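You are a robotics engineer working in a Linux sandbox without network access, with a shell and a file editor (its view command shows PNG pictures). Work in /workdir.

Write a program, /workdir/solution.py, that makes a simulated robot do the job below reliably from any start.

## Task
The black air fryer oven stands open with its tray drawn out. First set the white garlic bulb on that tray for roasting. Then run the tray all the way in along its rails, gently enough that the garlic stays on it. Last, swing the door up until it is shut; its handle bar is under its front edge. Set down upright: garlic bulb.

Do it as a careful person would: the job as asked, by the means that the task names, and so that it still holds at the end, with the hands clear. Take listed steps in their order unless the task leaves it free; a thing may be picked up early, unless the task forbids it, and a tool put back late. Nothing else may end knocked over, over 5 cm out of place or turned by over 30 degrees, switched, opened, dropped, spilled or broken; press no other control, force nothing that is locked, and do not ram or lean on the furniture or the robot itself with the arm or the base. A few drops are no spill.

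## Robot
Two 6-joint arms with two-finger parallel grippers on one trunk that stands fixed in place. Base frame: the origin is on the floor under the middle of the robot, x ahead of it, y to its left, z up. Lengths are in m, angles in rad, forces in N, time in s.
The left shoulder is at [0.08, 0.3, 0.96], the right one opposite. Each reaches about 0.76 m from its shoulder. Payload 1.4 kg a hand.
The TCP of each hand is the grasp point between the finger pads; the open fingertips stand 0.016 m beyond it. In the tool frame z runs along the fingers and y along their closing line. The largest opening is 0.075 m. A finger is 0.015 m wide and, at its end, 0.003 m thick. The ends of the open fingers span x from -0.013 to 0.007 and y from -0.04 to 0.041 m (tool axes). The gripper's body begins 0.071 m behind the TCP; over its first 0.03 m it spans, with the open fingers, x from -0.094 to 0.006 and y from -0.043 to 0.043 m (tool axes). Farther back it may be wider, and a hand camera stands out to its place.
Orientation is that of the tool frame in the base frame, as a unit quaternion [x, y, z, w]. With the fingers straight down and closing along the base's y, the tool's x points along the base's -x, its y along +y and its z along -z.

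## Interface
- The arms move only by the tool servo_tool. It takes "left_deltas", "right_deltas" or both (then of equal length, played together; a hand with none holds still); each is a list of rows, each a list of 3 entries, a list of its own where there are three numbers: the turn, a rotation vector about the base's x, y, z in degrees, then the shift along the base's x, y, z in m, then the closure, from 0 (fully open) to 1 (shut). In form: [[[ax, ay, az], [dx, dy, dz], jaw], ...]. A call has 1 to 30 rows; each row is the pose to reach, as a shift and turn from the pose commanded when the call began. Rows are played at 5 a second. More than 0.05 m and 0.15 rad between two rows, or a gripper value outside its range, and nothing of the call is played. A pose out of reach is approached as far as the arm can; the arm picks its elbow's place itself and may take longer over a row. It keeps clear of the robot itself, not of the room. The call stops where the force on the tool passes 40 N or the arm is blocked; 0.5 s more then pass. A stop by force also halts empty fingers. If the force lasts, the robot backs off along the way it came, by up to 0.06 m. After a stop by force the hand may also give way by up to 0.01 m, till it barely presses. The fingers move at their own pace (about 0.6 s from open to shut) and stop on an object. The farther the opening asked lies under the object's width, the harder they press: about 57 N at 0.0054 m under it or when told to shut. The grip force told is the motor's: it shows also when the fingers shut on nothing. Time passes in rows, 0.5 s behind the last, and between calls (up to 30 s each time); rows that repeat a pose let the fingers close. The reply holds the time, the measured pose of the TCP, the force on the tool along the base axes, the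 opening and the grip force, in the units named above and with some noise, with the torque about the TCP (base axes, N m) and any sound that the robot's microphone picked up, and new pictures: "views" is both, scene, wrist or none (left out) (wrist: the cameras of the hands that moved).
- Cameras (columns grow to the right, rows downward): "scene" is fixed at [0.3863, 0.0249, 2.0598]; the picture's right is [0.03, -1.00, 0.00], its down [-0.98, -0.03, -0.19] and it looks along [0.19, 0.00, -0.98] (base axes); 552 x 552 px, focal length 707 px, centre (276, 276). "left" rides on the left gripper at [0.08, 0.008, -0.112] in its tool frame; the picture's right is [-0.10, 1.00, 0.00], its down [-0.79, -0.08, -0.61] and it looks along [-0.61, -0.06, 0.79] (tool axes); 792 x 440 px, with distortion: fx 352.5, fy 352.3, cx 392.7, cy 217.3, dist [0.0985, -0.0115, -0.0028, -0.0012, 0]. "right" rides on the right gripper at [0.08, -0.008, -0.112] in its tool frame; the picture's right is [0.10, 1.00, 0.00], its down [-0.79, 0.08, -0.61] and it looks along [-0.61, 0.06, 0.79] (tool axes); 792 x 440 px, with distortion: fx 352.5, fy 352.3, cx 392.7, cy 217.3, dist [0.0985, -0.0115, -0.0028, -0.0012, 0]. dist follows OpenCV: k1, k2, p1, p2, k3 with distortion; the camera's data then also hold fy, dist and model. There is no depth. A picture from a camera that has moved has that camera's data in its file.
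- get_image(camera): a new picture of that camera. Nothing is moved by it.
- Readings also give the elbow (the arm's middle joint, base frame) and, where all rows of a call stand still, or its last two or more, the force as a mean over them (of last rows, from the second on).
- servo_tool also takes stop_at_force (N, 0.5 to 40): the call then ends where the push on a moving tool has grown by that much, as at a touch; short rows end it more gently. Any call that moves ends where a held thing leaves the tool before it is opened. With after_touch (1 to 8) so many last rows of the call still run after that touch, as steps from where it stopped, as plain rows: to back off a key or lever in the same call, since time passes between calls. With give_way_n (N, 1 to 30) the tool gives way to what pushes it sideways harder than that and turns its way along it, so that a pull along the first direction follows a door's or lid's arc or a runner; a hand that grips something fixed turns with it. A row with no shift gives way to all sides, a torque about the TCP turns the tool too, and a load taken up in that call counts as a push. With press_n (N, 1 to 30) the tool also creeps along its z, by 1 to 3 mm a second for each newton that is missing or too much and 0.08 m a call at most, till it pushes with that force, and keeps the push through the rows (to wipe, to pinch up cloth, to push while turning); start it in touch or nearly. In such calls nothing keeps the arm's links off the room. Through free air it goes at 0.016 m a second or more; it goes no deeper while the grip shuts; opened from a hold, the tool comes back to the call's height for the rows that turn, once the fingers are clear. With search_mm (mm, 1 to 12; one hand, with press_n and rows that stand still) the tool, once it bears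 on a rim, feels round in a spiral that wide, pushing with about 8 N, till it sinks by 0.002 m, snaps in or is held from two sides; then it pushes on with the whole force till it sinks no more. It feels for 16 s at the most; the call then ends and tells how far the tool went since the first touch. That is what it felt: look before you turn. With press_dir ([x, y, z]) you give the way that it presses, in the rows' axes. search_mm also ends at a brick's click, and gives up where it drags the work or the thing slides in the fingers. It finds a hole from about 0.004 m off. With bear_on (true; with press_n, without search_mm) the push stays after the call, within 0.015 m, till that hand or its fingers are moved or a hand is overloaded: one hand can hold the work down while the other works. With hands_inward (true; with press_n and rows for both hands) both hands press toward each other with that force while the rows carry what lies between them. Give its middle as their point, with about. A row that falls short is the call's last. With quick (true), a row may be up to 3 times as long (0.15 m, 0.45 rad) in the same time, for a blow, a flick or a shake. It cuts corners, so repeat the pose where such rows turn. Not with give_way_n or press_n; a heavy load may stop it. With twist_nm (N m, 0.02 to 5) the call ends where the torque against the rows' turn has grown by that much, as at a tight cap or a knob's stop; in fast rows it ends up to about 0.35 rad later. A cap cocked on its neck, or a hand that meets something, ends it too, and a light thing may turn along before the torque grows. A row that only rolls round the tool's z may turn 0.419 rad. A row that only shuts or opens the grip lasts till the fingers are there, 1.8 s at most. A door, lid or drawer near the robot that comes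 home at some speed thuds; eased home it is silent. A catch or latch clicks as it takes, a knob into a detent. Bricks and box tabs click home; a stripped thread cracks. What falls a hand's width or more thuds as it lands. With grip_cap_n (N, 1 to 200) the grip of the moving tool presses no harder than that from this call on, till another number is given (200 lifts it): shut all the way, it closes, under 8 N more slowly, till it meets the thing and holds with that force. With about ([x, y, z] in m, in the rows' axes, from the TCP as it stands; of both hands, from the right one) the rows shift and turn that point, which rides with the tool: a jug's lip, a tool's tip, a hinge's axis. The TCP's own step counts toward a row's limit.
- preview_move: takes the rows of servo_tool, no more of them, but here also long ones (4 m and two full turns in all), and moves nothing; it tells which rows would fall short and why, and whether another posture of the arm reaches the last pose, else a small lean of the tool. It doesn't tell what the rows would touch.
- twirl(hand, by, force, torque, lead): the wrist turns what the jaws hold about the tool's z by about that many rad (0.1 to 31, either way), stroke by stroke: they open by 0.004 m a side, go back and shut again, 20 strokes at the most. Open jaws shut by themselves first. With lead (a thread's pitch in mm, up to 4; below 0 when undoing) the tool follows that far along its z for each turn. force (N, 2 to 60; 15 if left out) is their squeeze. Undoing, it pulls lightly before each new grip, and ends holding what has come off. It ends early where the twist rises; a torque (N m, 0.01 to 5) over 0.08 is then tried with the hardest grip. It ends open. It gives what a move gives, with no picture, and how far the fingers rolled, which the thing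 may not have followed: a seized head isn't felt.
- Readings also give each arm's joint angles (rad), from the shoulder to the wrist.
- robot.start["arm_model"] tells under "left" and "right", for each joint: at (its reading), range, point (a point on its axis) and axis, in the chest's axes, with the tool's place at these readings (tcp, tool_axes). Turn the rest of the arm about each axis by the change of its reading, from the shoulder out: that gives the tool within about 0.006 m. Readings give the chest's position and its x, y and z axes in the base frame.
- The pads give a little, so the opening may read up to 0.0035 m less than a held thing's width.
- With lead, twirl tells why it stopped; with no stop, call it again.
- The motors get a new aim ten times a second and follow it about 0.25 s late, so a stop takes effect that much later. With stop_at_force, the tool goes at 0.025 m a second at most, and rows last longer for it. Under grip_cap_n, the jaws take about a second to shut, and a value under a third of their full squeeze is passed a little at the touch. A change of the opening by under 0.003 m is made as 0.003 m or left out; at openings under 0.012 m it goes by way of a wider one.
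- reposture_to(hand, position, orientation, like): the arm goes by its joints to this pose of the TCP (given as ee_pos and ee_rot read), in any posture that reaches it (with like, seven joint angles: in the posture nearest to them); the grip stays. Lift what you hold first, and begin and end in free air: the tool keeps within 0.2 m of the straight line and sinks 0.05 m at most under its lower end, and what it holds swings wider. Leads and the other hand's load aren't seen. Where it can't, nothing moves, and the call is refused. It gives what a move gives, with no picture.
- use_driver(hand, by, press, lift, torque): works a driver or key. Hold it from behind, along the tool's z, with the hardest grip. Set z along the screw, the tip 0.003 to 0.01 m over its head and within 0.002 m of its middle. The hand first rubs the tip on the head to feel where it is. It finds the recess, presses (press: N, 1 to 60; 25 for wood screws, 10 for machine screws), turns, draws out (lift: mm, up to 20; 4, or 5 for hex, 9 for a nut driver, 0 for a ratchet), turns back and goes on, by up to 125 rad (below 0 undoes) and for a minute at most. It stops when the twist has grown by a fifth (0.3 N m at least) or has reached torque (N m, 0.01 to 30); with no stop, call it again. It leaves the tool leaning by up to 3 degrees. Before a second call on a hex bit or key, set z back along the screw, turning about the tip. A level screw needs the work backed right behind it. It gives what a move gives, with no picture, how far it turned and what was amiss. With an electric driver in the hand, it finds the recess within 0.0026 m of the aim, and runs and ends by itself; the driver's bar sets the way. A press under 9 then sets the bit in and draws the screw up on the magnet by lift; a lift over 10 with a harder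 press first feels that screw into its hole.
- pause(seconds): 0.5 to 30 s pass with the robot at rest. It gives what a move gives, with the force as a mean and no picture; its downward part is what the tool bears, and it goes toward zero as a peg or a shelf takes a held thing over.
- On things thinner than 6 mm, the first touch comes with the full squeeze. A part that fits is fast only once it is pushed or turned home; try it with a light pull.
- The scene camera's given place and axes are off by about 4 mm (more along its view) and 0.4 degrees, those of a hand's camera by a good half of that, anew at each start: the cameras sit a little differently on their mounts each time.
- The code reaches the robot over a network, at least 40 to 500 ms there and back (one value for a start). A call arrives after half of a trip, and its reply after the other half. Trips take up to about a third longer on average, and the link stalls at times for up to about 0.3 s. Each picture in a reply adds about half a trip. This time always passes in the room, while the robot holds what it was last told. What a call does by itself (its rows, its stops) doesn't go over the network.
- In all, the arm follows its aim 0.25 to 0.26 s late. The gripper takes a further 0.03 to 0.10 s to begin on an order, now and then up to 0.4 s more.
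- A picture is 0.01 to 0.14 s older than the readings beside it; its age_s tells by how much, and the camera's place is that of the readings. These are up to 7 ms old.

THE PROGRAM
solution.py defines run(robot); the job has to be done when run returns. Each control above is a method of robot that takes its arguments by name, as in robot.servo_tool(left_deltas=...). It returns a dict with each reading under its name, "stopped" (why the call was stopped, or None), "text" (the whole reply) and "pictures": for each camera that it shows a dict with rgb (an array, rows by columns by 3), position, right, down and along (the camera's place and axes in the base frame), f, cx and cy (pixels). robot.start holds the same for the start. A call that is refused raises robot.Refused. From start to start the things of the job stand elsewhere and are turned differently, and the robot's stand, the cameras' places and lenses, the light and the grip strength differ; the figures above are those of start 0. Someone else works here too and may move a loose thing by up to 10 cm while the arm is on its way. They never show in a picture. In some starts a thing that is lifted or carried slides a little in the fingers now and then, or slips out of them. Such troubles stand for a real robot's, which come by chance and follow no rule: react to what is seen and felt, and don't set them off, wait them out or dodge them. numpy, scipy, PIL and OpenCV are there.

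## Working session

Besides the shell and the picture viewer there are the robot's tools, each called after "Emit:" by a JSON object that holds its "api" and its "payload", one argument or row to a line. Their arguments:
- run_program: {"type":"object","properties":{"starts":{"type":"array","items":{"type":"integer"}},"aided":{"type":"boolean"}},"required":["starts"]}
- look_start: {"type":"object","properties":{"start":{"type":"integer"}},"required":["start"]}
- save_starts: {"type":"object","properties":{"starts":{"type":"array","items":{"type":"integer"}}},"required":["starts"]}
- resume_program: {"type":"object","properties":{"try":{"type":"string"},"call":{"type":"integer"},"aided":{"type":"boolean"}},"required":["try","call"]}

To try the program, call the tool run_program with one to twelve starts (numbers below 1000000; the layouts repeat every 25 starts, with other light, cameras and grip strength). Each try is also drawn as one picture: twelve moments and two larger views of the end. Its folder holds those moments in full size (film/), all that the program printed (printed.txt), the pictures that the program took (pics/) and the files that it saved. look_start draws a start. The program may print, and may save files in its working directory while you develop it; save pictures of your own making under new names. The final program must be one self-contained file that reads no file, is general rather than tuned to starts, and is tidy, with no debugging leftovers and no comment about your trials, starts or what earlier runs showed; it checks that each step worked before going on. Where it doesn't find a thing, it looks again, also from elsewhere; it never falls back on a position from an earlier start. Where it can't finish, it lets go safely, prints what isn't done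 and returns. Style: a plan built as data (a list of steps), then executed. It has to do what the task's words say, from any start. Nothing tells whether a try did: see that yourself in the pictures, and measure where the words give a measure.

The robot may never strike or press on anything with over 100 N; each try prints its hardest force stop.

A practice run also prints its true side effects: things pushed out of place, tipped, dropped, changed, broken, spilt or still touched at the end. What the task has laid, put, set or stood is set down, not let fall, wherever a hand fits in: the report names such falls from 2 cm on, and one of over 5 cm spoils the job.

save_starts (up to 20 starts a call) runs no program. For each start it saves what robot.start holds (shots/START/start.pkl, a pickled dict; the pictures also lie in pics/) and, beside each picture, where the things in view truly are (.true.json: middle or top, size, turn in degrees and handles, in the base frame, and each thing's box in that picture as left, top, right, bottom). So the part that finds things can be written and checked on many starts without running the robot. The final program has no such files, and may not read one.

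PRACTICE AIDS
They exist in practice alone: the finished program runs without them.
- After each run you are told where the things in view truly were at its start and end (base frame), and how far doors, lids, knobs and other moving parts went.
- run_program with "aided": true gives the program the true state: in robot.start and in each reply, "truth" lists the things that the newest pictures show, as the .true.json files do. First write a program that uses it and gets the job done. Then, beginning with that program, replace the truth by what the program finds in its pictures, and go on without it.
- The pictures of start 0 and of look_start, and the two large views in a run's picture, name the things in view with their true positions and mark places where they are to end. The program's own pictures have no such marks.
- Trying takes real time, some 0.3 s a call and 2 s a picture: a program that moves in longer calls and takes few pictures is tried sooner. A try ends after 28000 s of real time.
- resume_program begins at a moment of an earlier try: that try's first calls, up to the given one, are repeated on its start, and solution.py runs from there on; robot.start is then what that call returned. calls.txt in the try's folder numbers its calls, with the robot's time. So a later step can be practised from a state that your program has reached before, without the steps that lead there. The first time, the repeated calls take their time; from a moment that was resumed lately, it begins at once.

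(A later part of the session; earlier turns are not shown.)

View /workdir/runs/056_start94/film.png

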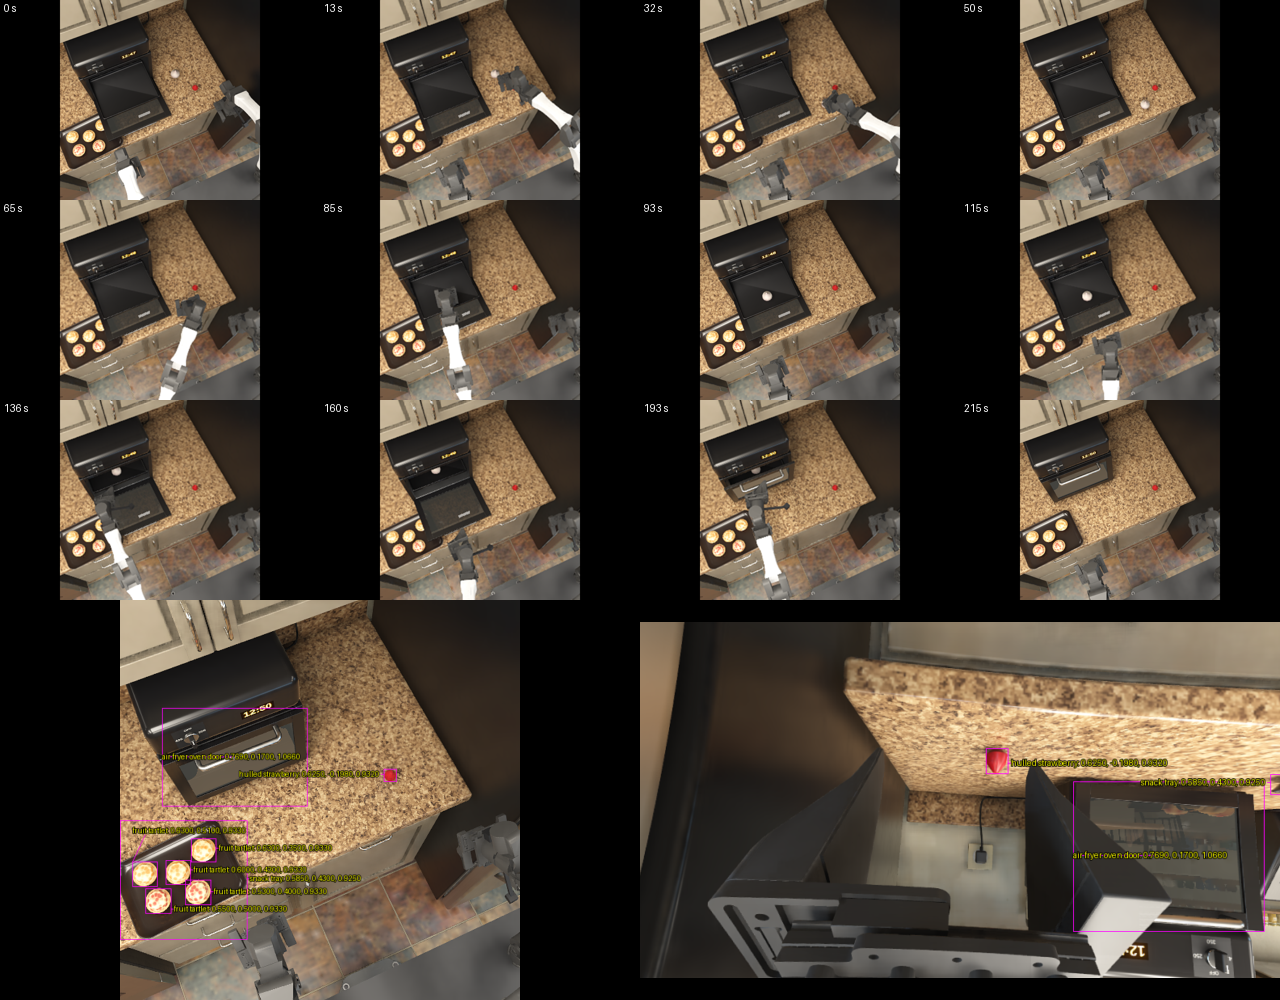

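```bash
cd /workdir; sed -n 1,330p solution.py
```

```text
"""Set the garlic on the air fryer's tray, run the tray in and shut the door.

The scene camera gives the layout. The hands are read several degrees and
millimetres off, so before each fine move a hand's own camera corrects it: its
turn from the kitchen's straight edges, its place from the outline of the oven
or of the garlic.
"""
from collections import namedtuple
from copy import copy
from dataclasses import dataclass, field, replace
from itertools import cycle, product

import cv2
import numpy as np
from scipy import ndimage
from scipy.optimize import least_squares, minimize
from scipy.spatial.transform import Rotation

X, Y, Z = np.eye(3)

# Sizes of the things (m). Oven axes: from the counter under the middle of the
# hinge, x into the oven, y to the left, z up.
COUNTER_Z, COUNTER_EDGE, COUNTER_END = 0.914, -0.299, -0.56
HINGE_Z = 0.020
DOOR_OPEN = np.radians(81.8)
DOOR_LENGTH, DOOR_HALF_WIDTH = 0.254, 0.174
DOOR_INNER, DOOR_OUTER = -0.003, 0.008
WINDOW_TOP, WINDOW_HALF_WIDTH = 0.224, 0.144
BAR_ALONG, BAR_OUT, BAR_HALF_LENGTH, BAR_RADIUS = 0.2363, 0.043, 0.0995, 0.0065
TRAY_FRONT, TRAY_DEPTH, TRAY_HALF_WIDTH, TRAY_TRAVEL = -0.148, 0.243, 0.1525, 0.17
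TRAY_BOTTOM, TRAY_FLOOR, TRAY_RIM = 0.076, 0.079, 0.094
OVEN_DEPTH, OVEN_HALF_WIDTH, OVEN_HEIGHT = 0.33, 0.182, 0.39
MOUTH_DEPTH, MOUTH_HALF_WIDTH, MOUTH_TOP = 0.1, 0.15, 0.24
GARLIC_RINGS = np.array([[0.012, 0.0], [0.025, 0.013], [0.024, 0.028],
                         [0.0065, 0.044], [0.003, 0.057]])
GARLIC_WAIST = 0.021
GARLIC_TILTS = np.arange(60, 125, 16)  # degrees from upright: from lying on its belly to leaning on its stem

FULL_OPENING = 0.075
GRIP_FORCE = 20
BAR_WIDTH, GARLIC_WIDTH, STEM_WIDTH = 0.009, 0.036, 0.003  # the least openings at which the fingers hold these
CAMERA = np.array([0.08, 0.0, -0.112])
CAMERA_CORNERS = (0.08, -0.126), (0.08, -0.108), (0.093, -0.106), (0.109, -0.129)  # of its housing: tool x and z

# The edges of a finger that its camera sees, in tool axes, y from the pad's face.
FINGER_LINES = ([[0.0037, 0.0047, 0.018], [0.0037, 0.0076, -0.002], [0.0037, 0.019, -0.032],
                 [0.0037, 0.026, -0.049], [0.0037, 0.025, -0.058]],
                [[-0.0113, 0.0, 0.01], [-0.0382, 0.0, -0.03]])


Pose = namedtuple("Pose", "position axes")
Bulb = namedtuple("Bulb", "waist axis match", defaults=(Z, 0.0))


class Trouble(Exception):
    """A step that cannot be completed."""


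def unit(v):
    return v / np.linalg.norm(v, axis=-1, keepdims=True)


def dot(a, b):
    return (a * b).sum(-1)


def turn(vector):
    return Rotation.from_rotvec(vector).as_matrix()


def turn_vector(matrix):
    return Rotation.from_matrix(matrix).as_rotvec()


def mean_pose(poses):
    positions, axes = zip(*poses)
    return Pose(np.mean(positions, 0), Rotation.from_matrix(np.array(axes)).mean().as_matrix())


def grid(*axes):
    return np.stack(np.meshgrid(*axes, indexing="ij"), -1).reshape(-1, len(axes))


def span(limit, step):
    return step * np.arange(-round(limit / step), round(limit / step) + 1)


def heading(v):
    return np.degrees(np.arctan2(v[1], v[0]))


def attitude(yaw, pitch, roll=0.0):
    """Tool axes for fingers that point along yaw and down by pitch (degrees)."""
    angles = np.stack(np.broadcast_arrays(yaw, pitch, roll), -1)
    return Rotation.from_euler("ZYX", angles, degrees=True).as_matrix() @ np.array([-Z, Y, X]).T


def tipped_axis(way, tilt):
    """The axis of a garlic that is tilted toward this heading (degrees)."""
    return attitude(way, tilt - 90)[..., 2]


def tilt_of(axis):
    return np.degrees(np.arccos(np.clip(axis[..., 2], -1, 1)))


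def waist_height(tilt):
    """How high the middle of a garlic's waist lies when it rests tilted so (degrees)."""
    radii, heights = GARLIC_RINGS.T
    return max(radii * np.sin(np.radians(tilt)) - (heights - GARLIC_WAIST) * np.cos(np.radians(tilt)))


def finger_shape(side, opening):
    """Corners of one finger, in tool axes."""
    return np.array([[x, side * (opening / 2 + t), z]
                     for z, back, thickness in ((0.016, 0.005, 0.004), (0.0, 0.018, 0.007), (-0.05, 0.052, 0.026),
                                                (-0.068, 0.052, 0.025))
                     for x in (0.005, -back) for t in (0.0, thickness)])


@dataclass
class Oven:
    origin: np.ndarray
    yaw: float = 0.0
    door: float = DOOR_OPEN
    tray_in: float = 0.0

    @property
    def axes(self):
        return turn(self.yaw * Z)

    def world(self, points):
        return self.origin + np.asarray(points, float) @ self.axes.T

    def local(self, points):
        return (np.asarray(points, float) - self.origin) @ self.axes

    def on_door(self, along, y, out, angle=None):
        """The point so far up the door from its hinge and out from its plane."""
        angle = self.door if angle is None else angle
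        s, c = np.sin(angle), np.cos(angle)
        return self.world(np.transpose([-along * s - out * c, y, HINGE_Z + along * c - out * s]))

    def on_tray(self, back, y, z):
        """The point so far behind the tray's front rim."""
        return self.world([TRAY_FRONT + self.tray_in + back, y, z])

    def floor_at(self, point):
        """The height of what lies under a point: the tray, the open door or the counter."""
        x, y, _ = self.local(point)
        if 0 < x - TRAY_FRONT - self.tray_in < TRAY_DEPTH and abs(y) < TRAY_HALF_WIDTH:
            return COUNTER_Z + TRAY_FLOOR
        if -DOOR_LENGTH < x < 0 and abs(y) < DOOR_HALF_WIDTH:
            return self.on_door(-x, y, DOOR_INNER)[2]
        return COUNTER_Z

    def resting(self, eye, seen):
        """Where on a line of sight the waist of a garlic rests."""
        points = (eye + (seen - eye) * (COUNTER_Z + GARLIC_WAIST + height - eye[2]) / (seen[2] - eye[2])
                  for height in np.linspace(TRAY_FLOOR, 0, 80))
        return next(point for point in points if point[2] - GARLIC_WAIST < self.floor_at(point) + 1e-4)


# ---------------------------------------------------------------- pictures

def sample(image, pixels):
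    return ndimage.map_coordinates(image, [pixels[..., 1], pixels[..., 0]], order=1)


def gradient(image, blur):
    return [ndimage.gaussian_filter(image, blur, order=order) * blur for order in ((0, 1), (1, 0))]


def whiteness(rgb):
    """High on the garlic; low on the yellow stone and on everything dark."""
    return rgb[..., 2] - 0.55 * rgb[..., 1]


def yellowness(rgb):
    return np.log((rgb[..., 1] + 8) / (rgb[..., 2] + 8))


def redness(rgb):
    return np.log((rgb[..., 0] + 8) / (rgb[..., 1] + 8))


class View:
    """A picture with its camera."""

    def __init__(self, picture):
        self.rgb = np.asarray(picture["rgb"], np.float32)
        self.grey = np.log(self.rgb.mean(2) + 20)
        self.eye = np.array(picture["position"], float)
        axes = np.array([picture[key] for key in ("right", "down", "along")]).T
        self.axes = Rotation.from_matrix(axes).as_matrix()
        self.focal = np.array([picture["f"], picture.get("fy", picture["f"])])
        self.centre = np.array([picture["cx"], picture["cy"]])
        self.lens = np.array(picture.get("dist", np.zeros(5)), float)
        self.free = np.ones(self.grey.shape, np.float32)

    def project(self, points):
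        local = (np.asarray(points) - self.eye) @ self.axes
        depth = np.maximum(local[..., 2], 1e-3)
        x, y = local[..., 0] / depth, local[..., 1] / depth
        r = np.minimum(x * x + y * y, 3.0)
        k1, k2, p1, p2, k3 = self.lens
        gain = 1 + r * (k1 + r * (k2 + r * k3))
        bent = [x * gain + 2 * p1 * x * y + p2 * (r + 2 * x * x),
                y * gain + 2 * p2 * x * y + p1 * (r + 2 * y * y)]
        return np.stack(bent, -1) * self.focal + self.centre

    def rays(self, pixels):
        flat = (np.reshape(pixels, (-1, 1, 2)) - self.centre) / self.focal
        flat = cv2.undistortPoints(flat, np.eye(3), self.lens).reshape(-1, 2)
        return unit(np.c_[flat, np.ones(len(flat))]) @ self.axes.T

    def hide(self, points, margin=9):
        """Leave the convex outline of these points out of all fits."""
        pixels = np.clip(self.project(points), -5000, 5000).astype(np.int32)
        outline = cv2.convexHull(pixels)
        cv2.fillConvexPoly(self.free, outline, 0.0)
        cv2.polylines(self.free, [outline], True, 0.0, 2 * margin)

    def agrees_with(self, other):
        change = ndimage.gaussian_filter(self.grey - other.grey, 2)
        return np.abs(change - np.median(change)).mean() < 0.035

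    def move(self, rotation, about, shift):
        self.axes = rotation @ self.axes
        self.eye = about + rotation @ (self.eye - about) + shift


class Plan:
    """The scene picture redrawn from straight above, true to scale at one height."""
    STEP = 0.002

    def __init__(self, view, height):
        self.xs = np.arange(0.3, 1.05, self.STEP)
        self.ys = np.arange(-0.7, 0.65, self.STEP)
        self.points = grid(self.xs, self.ys, [height]).reshape(len(self.xs), -1, 3)
        pixels = view.project(self.points).astype(np.float32)
        self.rgb = cv2.remap(view.rgb, pixels, None, cv2.INTER_LINEAR, borderMode=cv2.BORDER_REPLICATE)
        self.seen = sample(view.free, pixels) > 0.5


def edge_pieces(view, edges):
    """Straight edges (end, end, weight) cut into the pieces that the picture shows, six points each."""
    points, tangents, weights = [], [], []
    for a, b, weight in edges:
        pieces = max(1, round(np.linalg.norm(b - a) / 0.03))
        for piece in a + (np.arange(6 * pieces) + 0.5).reshape(-1, 6, 1) / (6 * pieces) * (b - a):
            pixels = view.project(piece)
            if sample(view.free, pixels).min() > 0.5:
                points.append(piece)
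                tangents.append(unit(view.project(piece + 1e-3 * unit(b - a)) - pixels))
                weights.append(weight / pieces)
    return np.array(points), np.array(tangents), np.array(weights)


def align_edges(view, edges, reach, step):
    """The shift, within reach, that lays the edges on the picture, and how well they then match."""
    points, tangents, weights = edge_pieces(view, edges)
    shift, limits = np.zeros(3), np.asarray(reach, float)
    if len(points) < 4:
        return shift, 0.0
    pixels_per_metre = view.focal[0] / np.linalg.norm(points - view.eye, axis=-1).mean()
    for _ in range(3):
        du, dv = (slope * view.free for slope in gradient(view.grey, max(1.0, 0.7 * step * pixels_per_metre)))
        shifts = shift + grid(*[span(limit, step) for limit in limits])
        pixels = view.project(points + shifts[:, None, None])
        across = sample(du, pixels) * tangents[..., 1] - sample(dv, pixels) * tangents[..., 0]
        match = np.abs((across / (np.abs(across) + 0.06)).mean(2)) @ weights / weights.sum()
        best = np.argmax(match - 0.03 * (shifts ** 2).sum(1) / np.max(reach) ** 2)
        shift, limits, step = shifts[best], 1.6 * step * (limits > 0), 0.4 * step
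    return shift, match[best]


def finger_edges(opening):
    """The edges of both fingers that their own camera sees, in tool axes."""
    edges = []
    for side in (-1, 1):
        for line in FINGER_LINES:
            points = (np.array(line) + opening / 2 * Y) * [1, side, 1]
            edges += [(a, b, 1.0) for a, b in zip(points, points[1:])]
    return edges


def tube_edges(a, b, radius, eye, weight):
    side = radius * unit(np.cross(b - a, a - eye))
    return [(a + side, b + side, weight), (a - side, b - side, weight)]


def handle_edges(oven, eye):
    ends = (-BAR_HALF_LENGTH, BAR_HALF_LENGTH)
    edges = tube_edges(*(oven.on_door(BAR_ALONG, 0.85 * y, BAR_OUT) for y in ends), BAR_RADIUS, eye, 2.0)
    for y in ends:
        post = (oven.on_door(BAR_ALONG, y, out) for out in (DOOR_OUTER + 0.006, BAR_OUT - 0.008))
        edges += tube_edges(*post, BAR_RADIUS, eye, 1.0)
    return edges


def door_end_edges(oven):
    corners = [oven.on_door(DOOR_LENGTH, side * DOOR_HALF_WIDTH, out)
               for side, out in ((-1, DOOR_INNER), (1, DOOR_INNER), (1, DOOR_OUTER), (-1, DOOR_OUTER))]
    return [(corners[i - 1], corners[i], weight) for i, weight in enumerate((0.5, 1.5, 0.5, 1.5))]


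def tray_front_edges(oven, _eye):
    corners = [oven.on_tray(0.005, side * TRAY_HALF_WIDTH, z)
               for side, z in ((-1, TRAY_RIM), (1, TRAY_RIM), (1, TRAY_BOTTOM), (-1, TRAY_BOTTOM))]
    return [(corners[i - 1], corners[i], weight) for i, weight in enumerate((0.5, 1.0, 0.5, 1.0))]


def front_edges(oven, eye):
    return handle_edges(oven, eye) + door_end_edges(oven) + tray_front_edges(oven, eye)


def door_plan_edges(oven):
    """The edges of the open door and of its window that show from above."""
    def at(along, y):
        return oven.on_door(along, y, DOOR_INNER)
    edges = []
    for top, half in ((DOOR_LENGTH, DOOR_HALF_WIDTH), (WINDOW_TOP, WINDOW_HALF_WIDTH)):
        edges.append((at(top, -half), at(top, half), 2.0))
        edges += [(at(0.15, y), at(top, y), 1.0) for y in (-half, half)]
    return edges


def best_oven(view, guesses, edges_of, reach):
    """Of these guesses, each shifted within reach, the one whose edges show best; None if none shows well."""
```

```bash
cd /workdir; sed -n 330,760p solution.py
```

```text
    """Of these guesses, each shifted within reach, the one whose edges show best; None if none shows well."""
    best, best_match = None, 0.47
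    for oven in guesses:
        edges = edges_of(oven)
        if edge_pieces(view, edges)[2].sum() > 0.4 * sum(weight for *_, weight in edges):
            shift, match = align_edges(view, edges, (reach, reach, 0), reach / 8)
            if match > best_match:
                best, best_match = replace(oven, origin=oven.origin + shift), match
    return best


def find_oven_from_above(view):
    """The open oven in the scene picture, or None."""
    plan = Plan(view, COUNTER_Z + 0.055)
    red = ndimage.uniform_filter(plan.rgb[..., 0], 3)
    dark = np.clip(0.65 - red / np.percentile(red[plan.seen], 75), -0.3, 0.3)
    dark = (dark * plan.seen)[::2, ::2].astype(np.float32)
    offsets = grid(span(0.3, 2 * plan.STEP), span(0.3, 2 * plan.STEP), [0.0])
    side = round(np.sqrt(len(offsets)))
    candidates = []
    for yaw in np.radians(span(24, 3)):
        x, y, _ = (offsets @ turn(yaw * Z)).T
        x, y = x + DOOR_LENGTH * np.sin(DOOR_OPEN), np.abs(y) - DOOR_HALF_WIDTH
        depth = np.minimum(x, -y)
        kernel = (np.sign(depth) * (np.abs(depth) < 0.028) * (x < 0.2)).reshape(side, side)
        match = cv2.filter2D(dark, -1, kernel.astype(np.float32), borderType=cv2.BORDER_CONSTANT)
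        x, y, _ = plan.points[::2, ::2][np.unravel_index(match.argmax(), match.shape)]
        candidates.append((match.max(), yaw, np.array([x, y, COUNTER_Z])))
    _, rough_yaw, origin = max(candidates, key=lambda c: c[0])
    front = Oven(origin, rough_yaw).world(-0.22 * X)
    guesses = [Oven(front + 0.22 * turn(yaw * Z) @ X, yaw) for yaw in rough_yaw + np.radians(span(4, 0.5))]
    return best_oven(view, guesses, door_plan_edges, 0.016)


def find_oven_from_front(view):
    """The open oven in a picture from a hand's camera, or None."""
    guesses = map(Oven, grid(np.arange(0.6, 1.0, 0.06), span(0.42, 0.06), [COUNTER_Z]))
    return best_oven(view, guesses, lambda oven: door_plan_edges(oven) + front_edges(oven, view.eye), 0.034)


def room_tilt(view, oven, doubt):
    """The turn that lays the picture's straight lines along the room's axes or, near the door, along the door's."""
    grey = (255 * (view.rgb.mean(2) / 255) ** 0.7).astype(np.uint8)
    lines = cv2.createLineSegmentDetector().detect(grey)[0]
    a, b = np.reshape([] if lines is None else lines, (-1, 2, 2)).astype(float).transpose(1, 0, 2)
    length = np.linalg.norm(b - a, axis=1)
    keep = (length > 22) & (sample(view.free, (3 * a + b) / 4) * sample(view.free, (a + 3 * b) / 4) > 0.5)
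    if keep.sum() < 6:
        return np.zeros(3)
    a, b, weight = view.rays(a[keep]), view.rays(b[keep]), np.minimum(length[keep] - 20, 120) / 40
    normals = unit(np.cross(a, b))
    door = oven.on_door(*grid(np.linspace(0, DOOR_LENGTH, 20), span(DOOR_HALF_WIDTH, 0.015), [0, 0.02, 0.04]).T)
    off_door = (unit(a + b) @ unit(door - view.eye).T).max(1) < np.cos(2 * doubt)
    directions = np.c_[oven.axes, oven.axes @ turn(-oven.door * Y)]
    barred = np.outer(off_door, [0, 0, 0, 1, 1, 1])

    def misfit(vectors):
        return (np.abs(normals @ np.swapaxes(turn(vectors), -1, -2) @ directions) + barred).min(-1)

    tilts = grid(*[span(3 * doubt, doubt / 4)] * 3)
    votes = np.exp(-(misfit(tilts) / 0.015) ** 2) @ weight
    best = tilts[np.argmax(votes - 0.5 * (tilts ** 2).sum(1) / doubt ** 2)]
    for width in (0.02, 0.01):
        def residuals(v):
            return np.r_[np.sqrt(weight) * np.tanh(misfit(v) / width), 0.5 * v / doubt]
        best = least_squares(residuals, best).x
    return best


def garlic_outline(view, waist, axis):
    """Points along the garlic's outline in the picture, with their outward normals."""
    u = unit(np.cross(axis, [0.3, 0.9, 0.1]))
    angles = np.linspace(0, 2 * np.pi, 24, endpoint=False)
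    circle = np.outer(np.cos(angles), u) + np.outer(np.sin(angles), np.cross(axis, u))
    radii, heights = GARLIC_RINGS.T[:, :, None, None]
    rings = view.project(waist + radii * circle + (heights - GARLIC_WAIST) * axis).astype(np.float32)
    body, stem = (cv2.convexHull(part.reshape(-1, 2)).reshape(-1, 2) for part in (rings[:4], rings[3:]))
    spacing = cv2.arcLength(body, True) / 70
    points, normals = [], []
    for hull, other in ((body, stem), (stem, body)):
        sides = np.roll(hull, -1, 0) - hull
        ends = np.cumsum(np.linalg.norm(sides, axis=1))
        walked = np.arange(spacing / 2, ends[-1], spacing)
        index = np.searchsorted(ends[:-1], walked)
        along = unit(sides[index])
        on_hull = hull[index] + sides[index] - along * (ends[index] - walked)[:, None]
        outward = along[:, ::-1] * [1, -1]
        outer = [cv2.pointPolygonTest(other, tuple(p), False) < 0 for p in (on_hull + outward).tolist()]
        points.append(on_hull[outer])
        normals.append(outward[outer])
    return np.concatenate(points), np.concatenate(normals)


def outline_matcher(view, blur):
    """Rates outlines by how much paler than stone, or lighter than shade, they are inside,
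    and by how well the picture's edges run along them."""
    free = 1 - ndimage.binary_dilation(ndimage.uniform_filter(redness(view.rgb), 3) > 0.8, iterations=4).view(np.uint8)
    slopes = gradient(yellowness(view.rgb), blur) + gradient(-np.log(view.rgb[..., 2] + 10), blur)

    def match(points, normals):
        (u, v), (yellow_u, yellow_v, dark_u, dark_v) = normals.T, (sample(slope, points) for slope in slopes)
        darker, lengthwise = dark_u * u + dark_v * v, np.abs(dark_u * v - dark_v * u)
        step = np.maximum(yellow_u * u + yellow_v * v, 0.2 * darker - 0.01 * blur)
        edge = (np.abs(darker) - lengthwise) / (np.abs(darker) + lengthwise + 0.02)
        return ((0.7 * step / (np.abs(step) + 0.035) + 0.35 * edge) * sample(free, points)).mean(-1)
    return match


def place_outlines(view, near, reach, axes):
    """For each way that the garlic might lie, about where near a place it best fits the picture."""
    matcher = outline_matcher(view, 2.5)
    distance = np.linalg.norm(near - view.eye)
    middle = view.project(near)
    slides = grid(*[span(reach / distance * view.focal[0], 3.0)] * 2)
    scales = np.exp(span(min(reach / distance, 0.2), 0.05))
    bulbs = []
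    for axis in axes:
        points, normals = garlic_outline(view, near, axis)
        match = np.array([matcher(middle + scale * (points[::2] - middle) + slides[:, None], normals[::2])
                          for scale in scales])
        scale, slide = np.unravel_index(match.argmax(), match.shape)
        waist = view.eye + view.rays(middle + slides[slide])[0] * distance / scales[scale]
        bulbs.append(Bulb(waist, axis, match.max()))
    return bulbs


def polish(view, bulbs):
    """These poses of the garlic, each shifted till its outline fits best."""
    matcher = outline_matcher(view, 1.5)
    polished = []
    for bulb in bulbs:
        result = minimize(lambda shift: -matcher(*garlic_outline(view, bulb.waist + 0.002 * shift, bulb.axis)),
                          np.zeros(3), method="Nelder-Mead",
                          options={"initial_simplex": np.eye(4, 3), "xatol": 0.1, "fatol": 2e-3, "maxfev": 80})
        polished.append(Bulb(bulb.waist + 0.002 * result.x, bulb.axis, -result.fun))
    return polished


def fit_garlic(view, expected, reach):
    """The garlic in a picture, within reach of where it is expected."""
    return polish(view, place_outlines(view, expected.waist, reach, [expected.axis]))[0]


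def best_fit(bulbs):
    return max(bulbs, key=lambda bulb: bulb.match, default=None)


def fit_lie(views, near, reach):
    """How the garlic lies, from three pictures; its place is by the first of them, its match by the worst."""
    axes = np.vstack([Z, tipped_axis(*grid(np.arange(0, 360, 10), GARLIC_TILTS).T)])
    rough = [place_outlines(view, near, reach, axes) for view in views]
    ranked = np.argsort([-sum(bulb.match for bulb in bulbs) for bulbs in zip(*rough)])
    fits = [polish(view, [bulbs[i] for i in {0, *ranked[:12]}]) for view, bulbs in zip(views, rough)]

    def merit(bulbs):
        return np.cbrt(np.prod([max(bulb.match, 0) for bulb in bulbs])) + 0.015 * (bulbs[0].axis[2] == 1)

    best = max(zip(*fits), key=merit)
    return best[0]._replace(match=min(bulb.match for bulb in best))


def find_garlic(view, oven):
    """The garlic, seen from above on the oven or on the counter to its right, or None."""
    plan = Plan(view, COUNTER_Z + GARLIC_WAIST)
    offsets = grid(span(0.04, plan.STEP), span(0.04, plan.STEP))
    radius, angle = np.hypot(*offsets.T), np.arctan2(*offsets.T)
    side = round(np.sqrt(len(offsets)))

    def mean(image, where):
        return cv2.filter2D(image, -1, (where / where.sum()).reshape(side, side).astype(np.float32))

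    white, yellow = whiteness(plan.rgb), yellowness(plan.rgb)
    contrasts = []
    for direction in np.radians(np.arange(0, 360, 45)):
        sector = np.cos(angle - direction) > np.cos(np.pi / 8)
        contrasts.append(mean(white, sector & (radius > 0.006) & (radius < 0.022))
                         - mean(white, sector & (radius > 0.03) & (radius < 0.04)))
    pale = np.clip((np.percentile(yellow[plan.seen], 75) - mean(yellow, radius < 0.02)) / 0.15, 0, 1)
    x, y, _ = np.moveaxis(oven.local(plan.points), -1, 0)
    allowed = plan.seen & (y < DOOR_HALF_WIDTH) & (x > -0.32) & ((x < 0.1) | (y < -0.25))
    match = np.sort(contrasts, 0)[1:5].mean(0) / np.percentile(plan.rgb[plan.seen][:, 1], 75) * pale * allowed
    peaks = (match == ndimage.maximum_filter(match, 21)) & (match > 0.06)
    places = plan.points[peaks][np.argsort(-match[peaks])[:5]]
    found = best_fit(fit_garlic(view, Bulb(oven.resting(view.eye, place)), 0.01) for place in places)
    return found and found._replace(waist=oven.resting(view.eye, found.waist))


def find_berries(view):
    """Where red fruit lies on the counter."""
    plan = Plan(view, COUNTER_Z + 0.018)
    red = ndimage.binary_opening((redness(plan.rgb) > 0.9) & plan.seen, iterations=3)
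    labels, count = ndimage.label(red)
    return [plan.points[labels == label].mean(0) for label in range(1, count + 1)]


# ---------------------------------------------------------------- hands

def block(low, high, count):
    return grid(*[np.linspace(*limits, n) for *limits, n in zip(low, high, count)])


def hand_shape(opening):
    """Points on the fingers, the gripper's body, the camera and the wrist, in tool axes."""
    fingers = np.concatenate([finger_shape(side, opening).reshape(4, 4, 3) for side in (-1, 1)], 1)
    return np.concatenate([fingers.reshape(-1, 3), (fingers[1] + fingers[2]) / 2,
                           block((-0.094, -0.043, -0.1), (0.006, 0.043, -0.071), (3, 4, 2)),
                           block((0.03, 0, -0.115), (0.06, 0, -0.115), (2, 1, 1)),
                           [[x, y, z] for x, z in CAMERA_CORNERS for y in span(0.02, 0.02)],
                           block((-0.085, -0.04, -0.26), (0.0, 0.04, -0.13), (2, 3, 5))])


def posture_axes(angles):
    """The tool's axes at the arm's angles that Hand.posture gives."""
    way, forearm, bend, swing, roll = np.moveaxis(angles, -1, 0)
    wrist = Rotation.from_euler("YZX", np.stack([forearm + bend, swing, roll], -1), degrees=True).as_matrix()
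    return turn(np.radians(way)[..., None] * Z) @ wrist @ attitude(0, 0)


class Hand:
    """One arm, moved in the scene camera's frame with the errors of its readings taken out.

    The errors are those of the six joints, and a further turn and shift of the tool.
    A Kalman filter learns them from what the hand's camera sees.
    """
    WRIST = np.array([-0.044, 0.0, -0.166])
    WRIST_LINK = 0.074
    LIMITS = np.array([[-140, -180, -69, -72, -114], [140, 180, 98, 72, 114]])
    DOUBTS = np.r_[np.radians([1.5, 4, 4.5, 5, 2.5, 3, 0.3, 0.3, 0.3]), 0.01, 0.01, 0.003]
    TURN_DRIFT = np.radians(np.repeat([0, 0.4, 0], [6, 3, 3]))
    SHIFT_DRIFT = np.repeat([0, 0.003], [9, 3])

    def __init__(self, robot, name):
        self.robot, self.name, self.reply = robot, name, robot.start
        self.aim = self.home = self.reading
        self.closure = 0.0
        joints = np.array(robot.start["arm_model"][name]["point"]) + robot.start["chest position"]
        self.column = np.r_[joints[0, :2], joints[1, 2]]
        self.shoulder_out = np.linalg.norm(joints[1] - self.column)
        self.length = np.linalg.norm(joints[3] - joints[1]) + np.linalg.norm(joints[4] - joints[3])
        view = View(robot.start["pictures"][name])
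        view.move(self.aim.axes.T, self.aim.position, -self.aim.position)
        self.mount = -align_edges(view, finger_edges(self.opening), (0.007, 0.007, 0.009), 0.001)[0]
        self.forget()

    @property
    def reading(self):
        return Pose(np.array(self.reply[f"{self.name}_ee_pos"]),
                    Rotation.from_quat(self.reply[f"{self.name}_ee_rot"]).as_matrix())

    @property
    def pose(self):
        position, axes = self.reading
        twist = self.errors @ self.levers(position, axes, position)
        return Pose(position + twist[3:], turn(twist[:3]) @ axes)

    @property
    def position(self):
        return self.pose.position

    @property
    def axes(self):
        return self.pose.axes

    @property
    def lag(self):
        return self.aim.position - self.reading.position

    @property
    def opening(self):
        return self.reply[f"{self.name}_gripper_width"]

    def holds(self, least_width):
        return self.opening > least_width and self.reply[f"{self.name}_grip_force"] > 3

    # ---- the arm's geometry

    def as_read(self, position, axes):
        read = Pose(position, axes)
        for _ in range(2):
            twist = self.errors @ self.levers(*read, read.position)
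            read = Pose(position - twist[..., 3:], turn(-twist[..., :3]) @ axes)
        return read

    def posture(self, position, axes):
        """How much farther the arm could stretch at these commands, and its angles in degrees:
        its heading, the forearm's pitch, and the wrist's bend, swing and roll."""
        wrist = position + axes @ self.WRIST - self.column
        outward = unit(wrist * [1, 1, 0])
        side, fingers = np.cross(Z, outward), axes[..., 2]
        link = unit(fingers - side * dot(side, fingers)[..., None])
        under = np.cross(side, link)
        arm = wrist - self.WRIST_LINK * link - self.shoulder_out * outward
        stretch = np.linalg.norm(arm, axis=-1)
        forearm = np.arccos(np.minimum(stretch / self.length, 1)) - np.arcsin(arm[..., 2] / stretch)
        angles = [np.arctan2(outward[..., 1], outward[..., 0]), forearm,
                  np.arctan2(-link[..., 2], dot(link, outward)) - forearm, np.arcsin(dot(side, fingers)),
                  np.arctan2(-dot(axes[..., 1], under), dot(axes[..., 0], under))]
        return self.length - stretch, np.degrees(np.stack(angles, -1))

    def levers(self, position, axes, point):
        """For each error, how it turns the tool at these commands and shifts a point that rides with it."""
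        way, forearm, bend, _, _ = np.moveaxis(self.posture(position, axes)[1], -1, 0)
        link, wrist = attitude(way, forearm + bend), position + axes @ self.WRIST
        side, bend_at = link[..., 1], wrist - self.WRIST_LINK * link[..., 2]
        elbow = bend_at - self.length / 2 * attitude(way, forearm)[..., 2]
        hinges = [(Z, self.column), (side, self.column), (side, elbow), (side, bend_at),
                  (link[..., 0], wrist), (axes[..., 2], wrist), (X, position), (Y, position), (Z, position)]
        levers = np.zeros((*np.shape(way), 12, 6))
        levers[..., 9:, 3:] = np.eye(3)
        for index, (axis, place) in enumerate(hinges):
            levers[..., index, :3], levers[..., index, 3:] = axis, np.cross(axis, point - place)
        return levers

    def spare_reach(self, position, axes):
        """How much farther the arm could stretch at these poses; far below zero where the wrist can't bend so."""
        spare, angles = self.posture(*self.as_read(position, axes))
        return np.where(((self.LIMITS[0] < angles) & (angles < self.LIMITS[1])).all(-1), spare, -1.0)

    def within_reach(self, aim, least_spare=0.004):
        position, axes = aim
        for _ in range(6):
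            spare, angles = self.posture(position, axes)
            axes = posture_axes((angles + np.clip(angles, *self.LIMITS)) / 2)
            position = position - max(least_spare - spare, 0) * unit((position - self.column) * [1, 1, 0])
        return Pose(position, axes)

    # ---- moving

    def play(self, aims, **options):
        """Command these poses, one a row. True if the arm got through them."""
        aims = self.path(map(self.within_reach, aims), 0.24, 0.72)
        for first in range(0, len(aims), 30):
            part = aims[first:first + 30]
            rows = [[np.degrees(turn_vector(aim.axes @ self.aim.axes.T)).tolist(),
                     (aim.position - self.aim.position).tolist(), self.closure] for aim in part]
            self.reply = self.robot.servo_tool(**{f"{self.name}_deltas": rows}, **options)
            self.aim = part[-1]
            if self.reply["stopped"] or "out of reach" in self.reply["text"]:
                self.settle()
                return False
        return True

    def settle(self):
        """Where the command is in doubt: let the arm come to rest, and count on from there."""
        self.reply = self.robot.pause(seconds=2.5)
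        self.aim = self.reading

    def path(self, goals, speed, turn_speed=0.6):
        """Commands, five a second, that lead through these goals."""
        aims, start = [], self.aim
        for goal in goals:
            shift, twist = goal.position - start.position, turn_vector(goal.axes @ start.axes.T)
            unfold = np.radians(self.posture(*goal)[1][1] - self.posture(*start)[1][1])
            seconds = max(np.linalg.norm(shift) / speed, max(np.linalg.norm(twist), 1.5 * abs(unfold)) / turn_speed)
            rows = int(np.ceil(max(5 * seconds, 1)))
            aims += [Pose(start.position + part * shift, turn(part * twist) @ start.axes)
                     for part in np.arange(1, rows + 1) / rows]
            start = goal
        return aims

    def go(self, *poses, speed=0.15):
        """Move through poses in straight lines.

        Lest the arm swing, it keeps short of its full stretch, and start, corners and stop are rounded off.
        """
        aims = self.path([self.as_read(*pose) for pose in poses], speed)
        aims = self.path([self.within_reach(aim, 0.02) for aim in aims], 1.5 * speed)
        aims = [self.aim] * 2 + aims + aims[-1:] * 2
        return self.play(map(mean_pose, zip(aims, aims[1:], aims[2:])))

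    def nudge(self, shift, twist=np.zeros(3), speed=0.05):
        """Move on from the commanded pose, keeping the lead that overcomes the joints' friction."""
        goal = Pose(self.aim.position + shift, turn(twist) @ self.aim.axes)
        return self.play(self.path([goal], speed))

    def ease(self, position, axes, within=0.003):
        """Bring the tool itself, which trails its command, to a pose close by.

        It closes in from one side, since the joints stick when they have to turn back.
        """
        for _ in range(4):
            shift, twist = position - self.position, turn_vector(axes @ self.axes.T)
            distance = np.linalg.norm(shift)
            if distance < within or np.linalg.norm(self.lag) > 0.02:
                break
            if distance > 0.015:
                self.nudge(shift * (1 - 0.007 / distance), twist)
            else:
                self.nudge(shift, twist * (np.linalg.norm(twist) > 0.06))

    def grip(self, opening, force=GRIP_FORCE, rows=3):
        """Move the fingers, evenly over some rows."""
        for closure in np.linspace(self.closure, 1 - opening / FULL_OPENING, rows + 1)[1:]:
            self.closure = float(closure)
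            self.play([self.aim], grip_cap_n=force)

    # ---- seeing

    def hide_in(self, view):
        """Leave the whole arm out of the scene picture's fits."""
        shape = self.position + hand_shape(self.opening) @ self.axes.T
        for part in (shape[:40], shape[40:64], shape[64:78], shape[78:]):
            view.hide(part, 4)
        wrist = self.position + self.axes @ self.WRIST
        view.hide(np.concatenate([end + block([-0.04] * 3, [0.04] * 3, [2] * 3)
                                  for end in (wrist, self.reply[f"{self.name}_elbow"])]), 4)

    def look(self):
        """A picture that agrees with the one before it: the readings don't show when the hand still swings."""
        views = []
        while len(views) < 2 or (len(views) < 7 and not views[-1].agrees_with(views[-2])):
            self.play([self.aim], views="wrist")
            views.append(self.view())
        return views[-1]

    def view(self):
        """The picture just taken by the hand's camera, placed as well as is now known."""
        position, axes = self.reading
        view = View(self.reply["pictures"][self.name])
        view.move(np.eye(3), position, axes @ self.mount)
        for part in (finger_shape(-1, self.opening), finger_shape(1, self.opening),
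                     block((-0.09, -0.05, -0.1), (0.006, 0.05, -0.062), (2, 2, 2))):
            view.hide(position + part @ axes.T, 5)
        view.move(self.axes @ axes.T, position, self.position - position)
        return view

    def correct(self, levers, miss, noise, drift=0.0):
        """One step of the filter: what these levers make of the errors is off by miss."""
        doubts = self.doubts + np.eye(12) * drift ** 2
        gain = doubts @ levers @ np.linalg.inv(levers.T @ doubts @ levers + noise)
        self.errors, self.doubts = self.errors + gain @ miss, doubts - gain @ levers.T @ doubts
```

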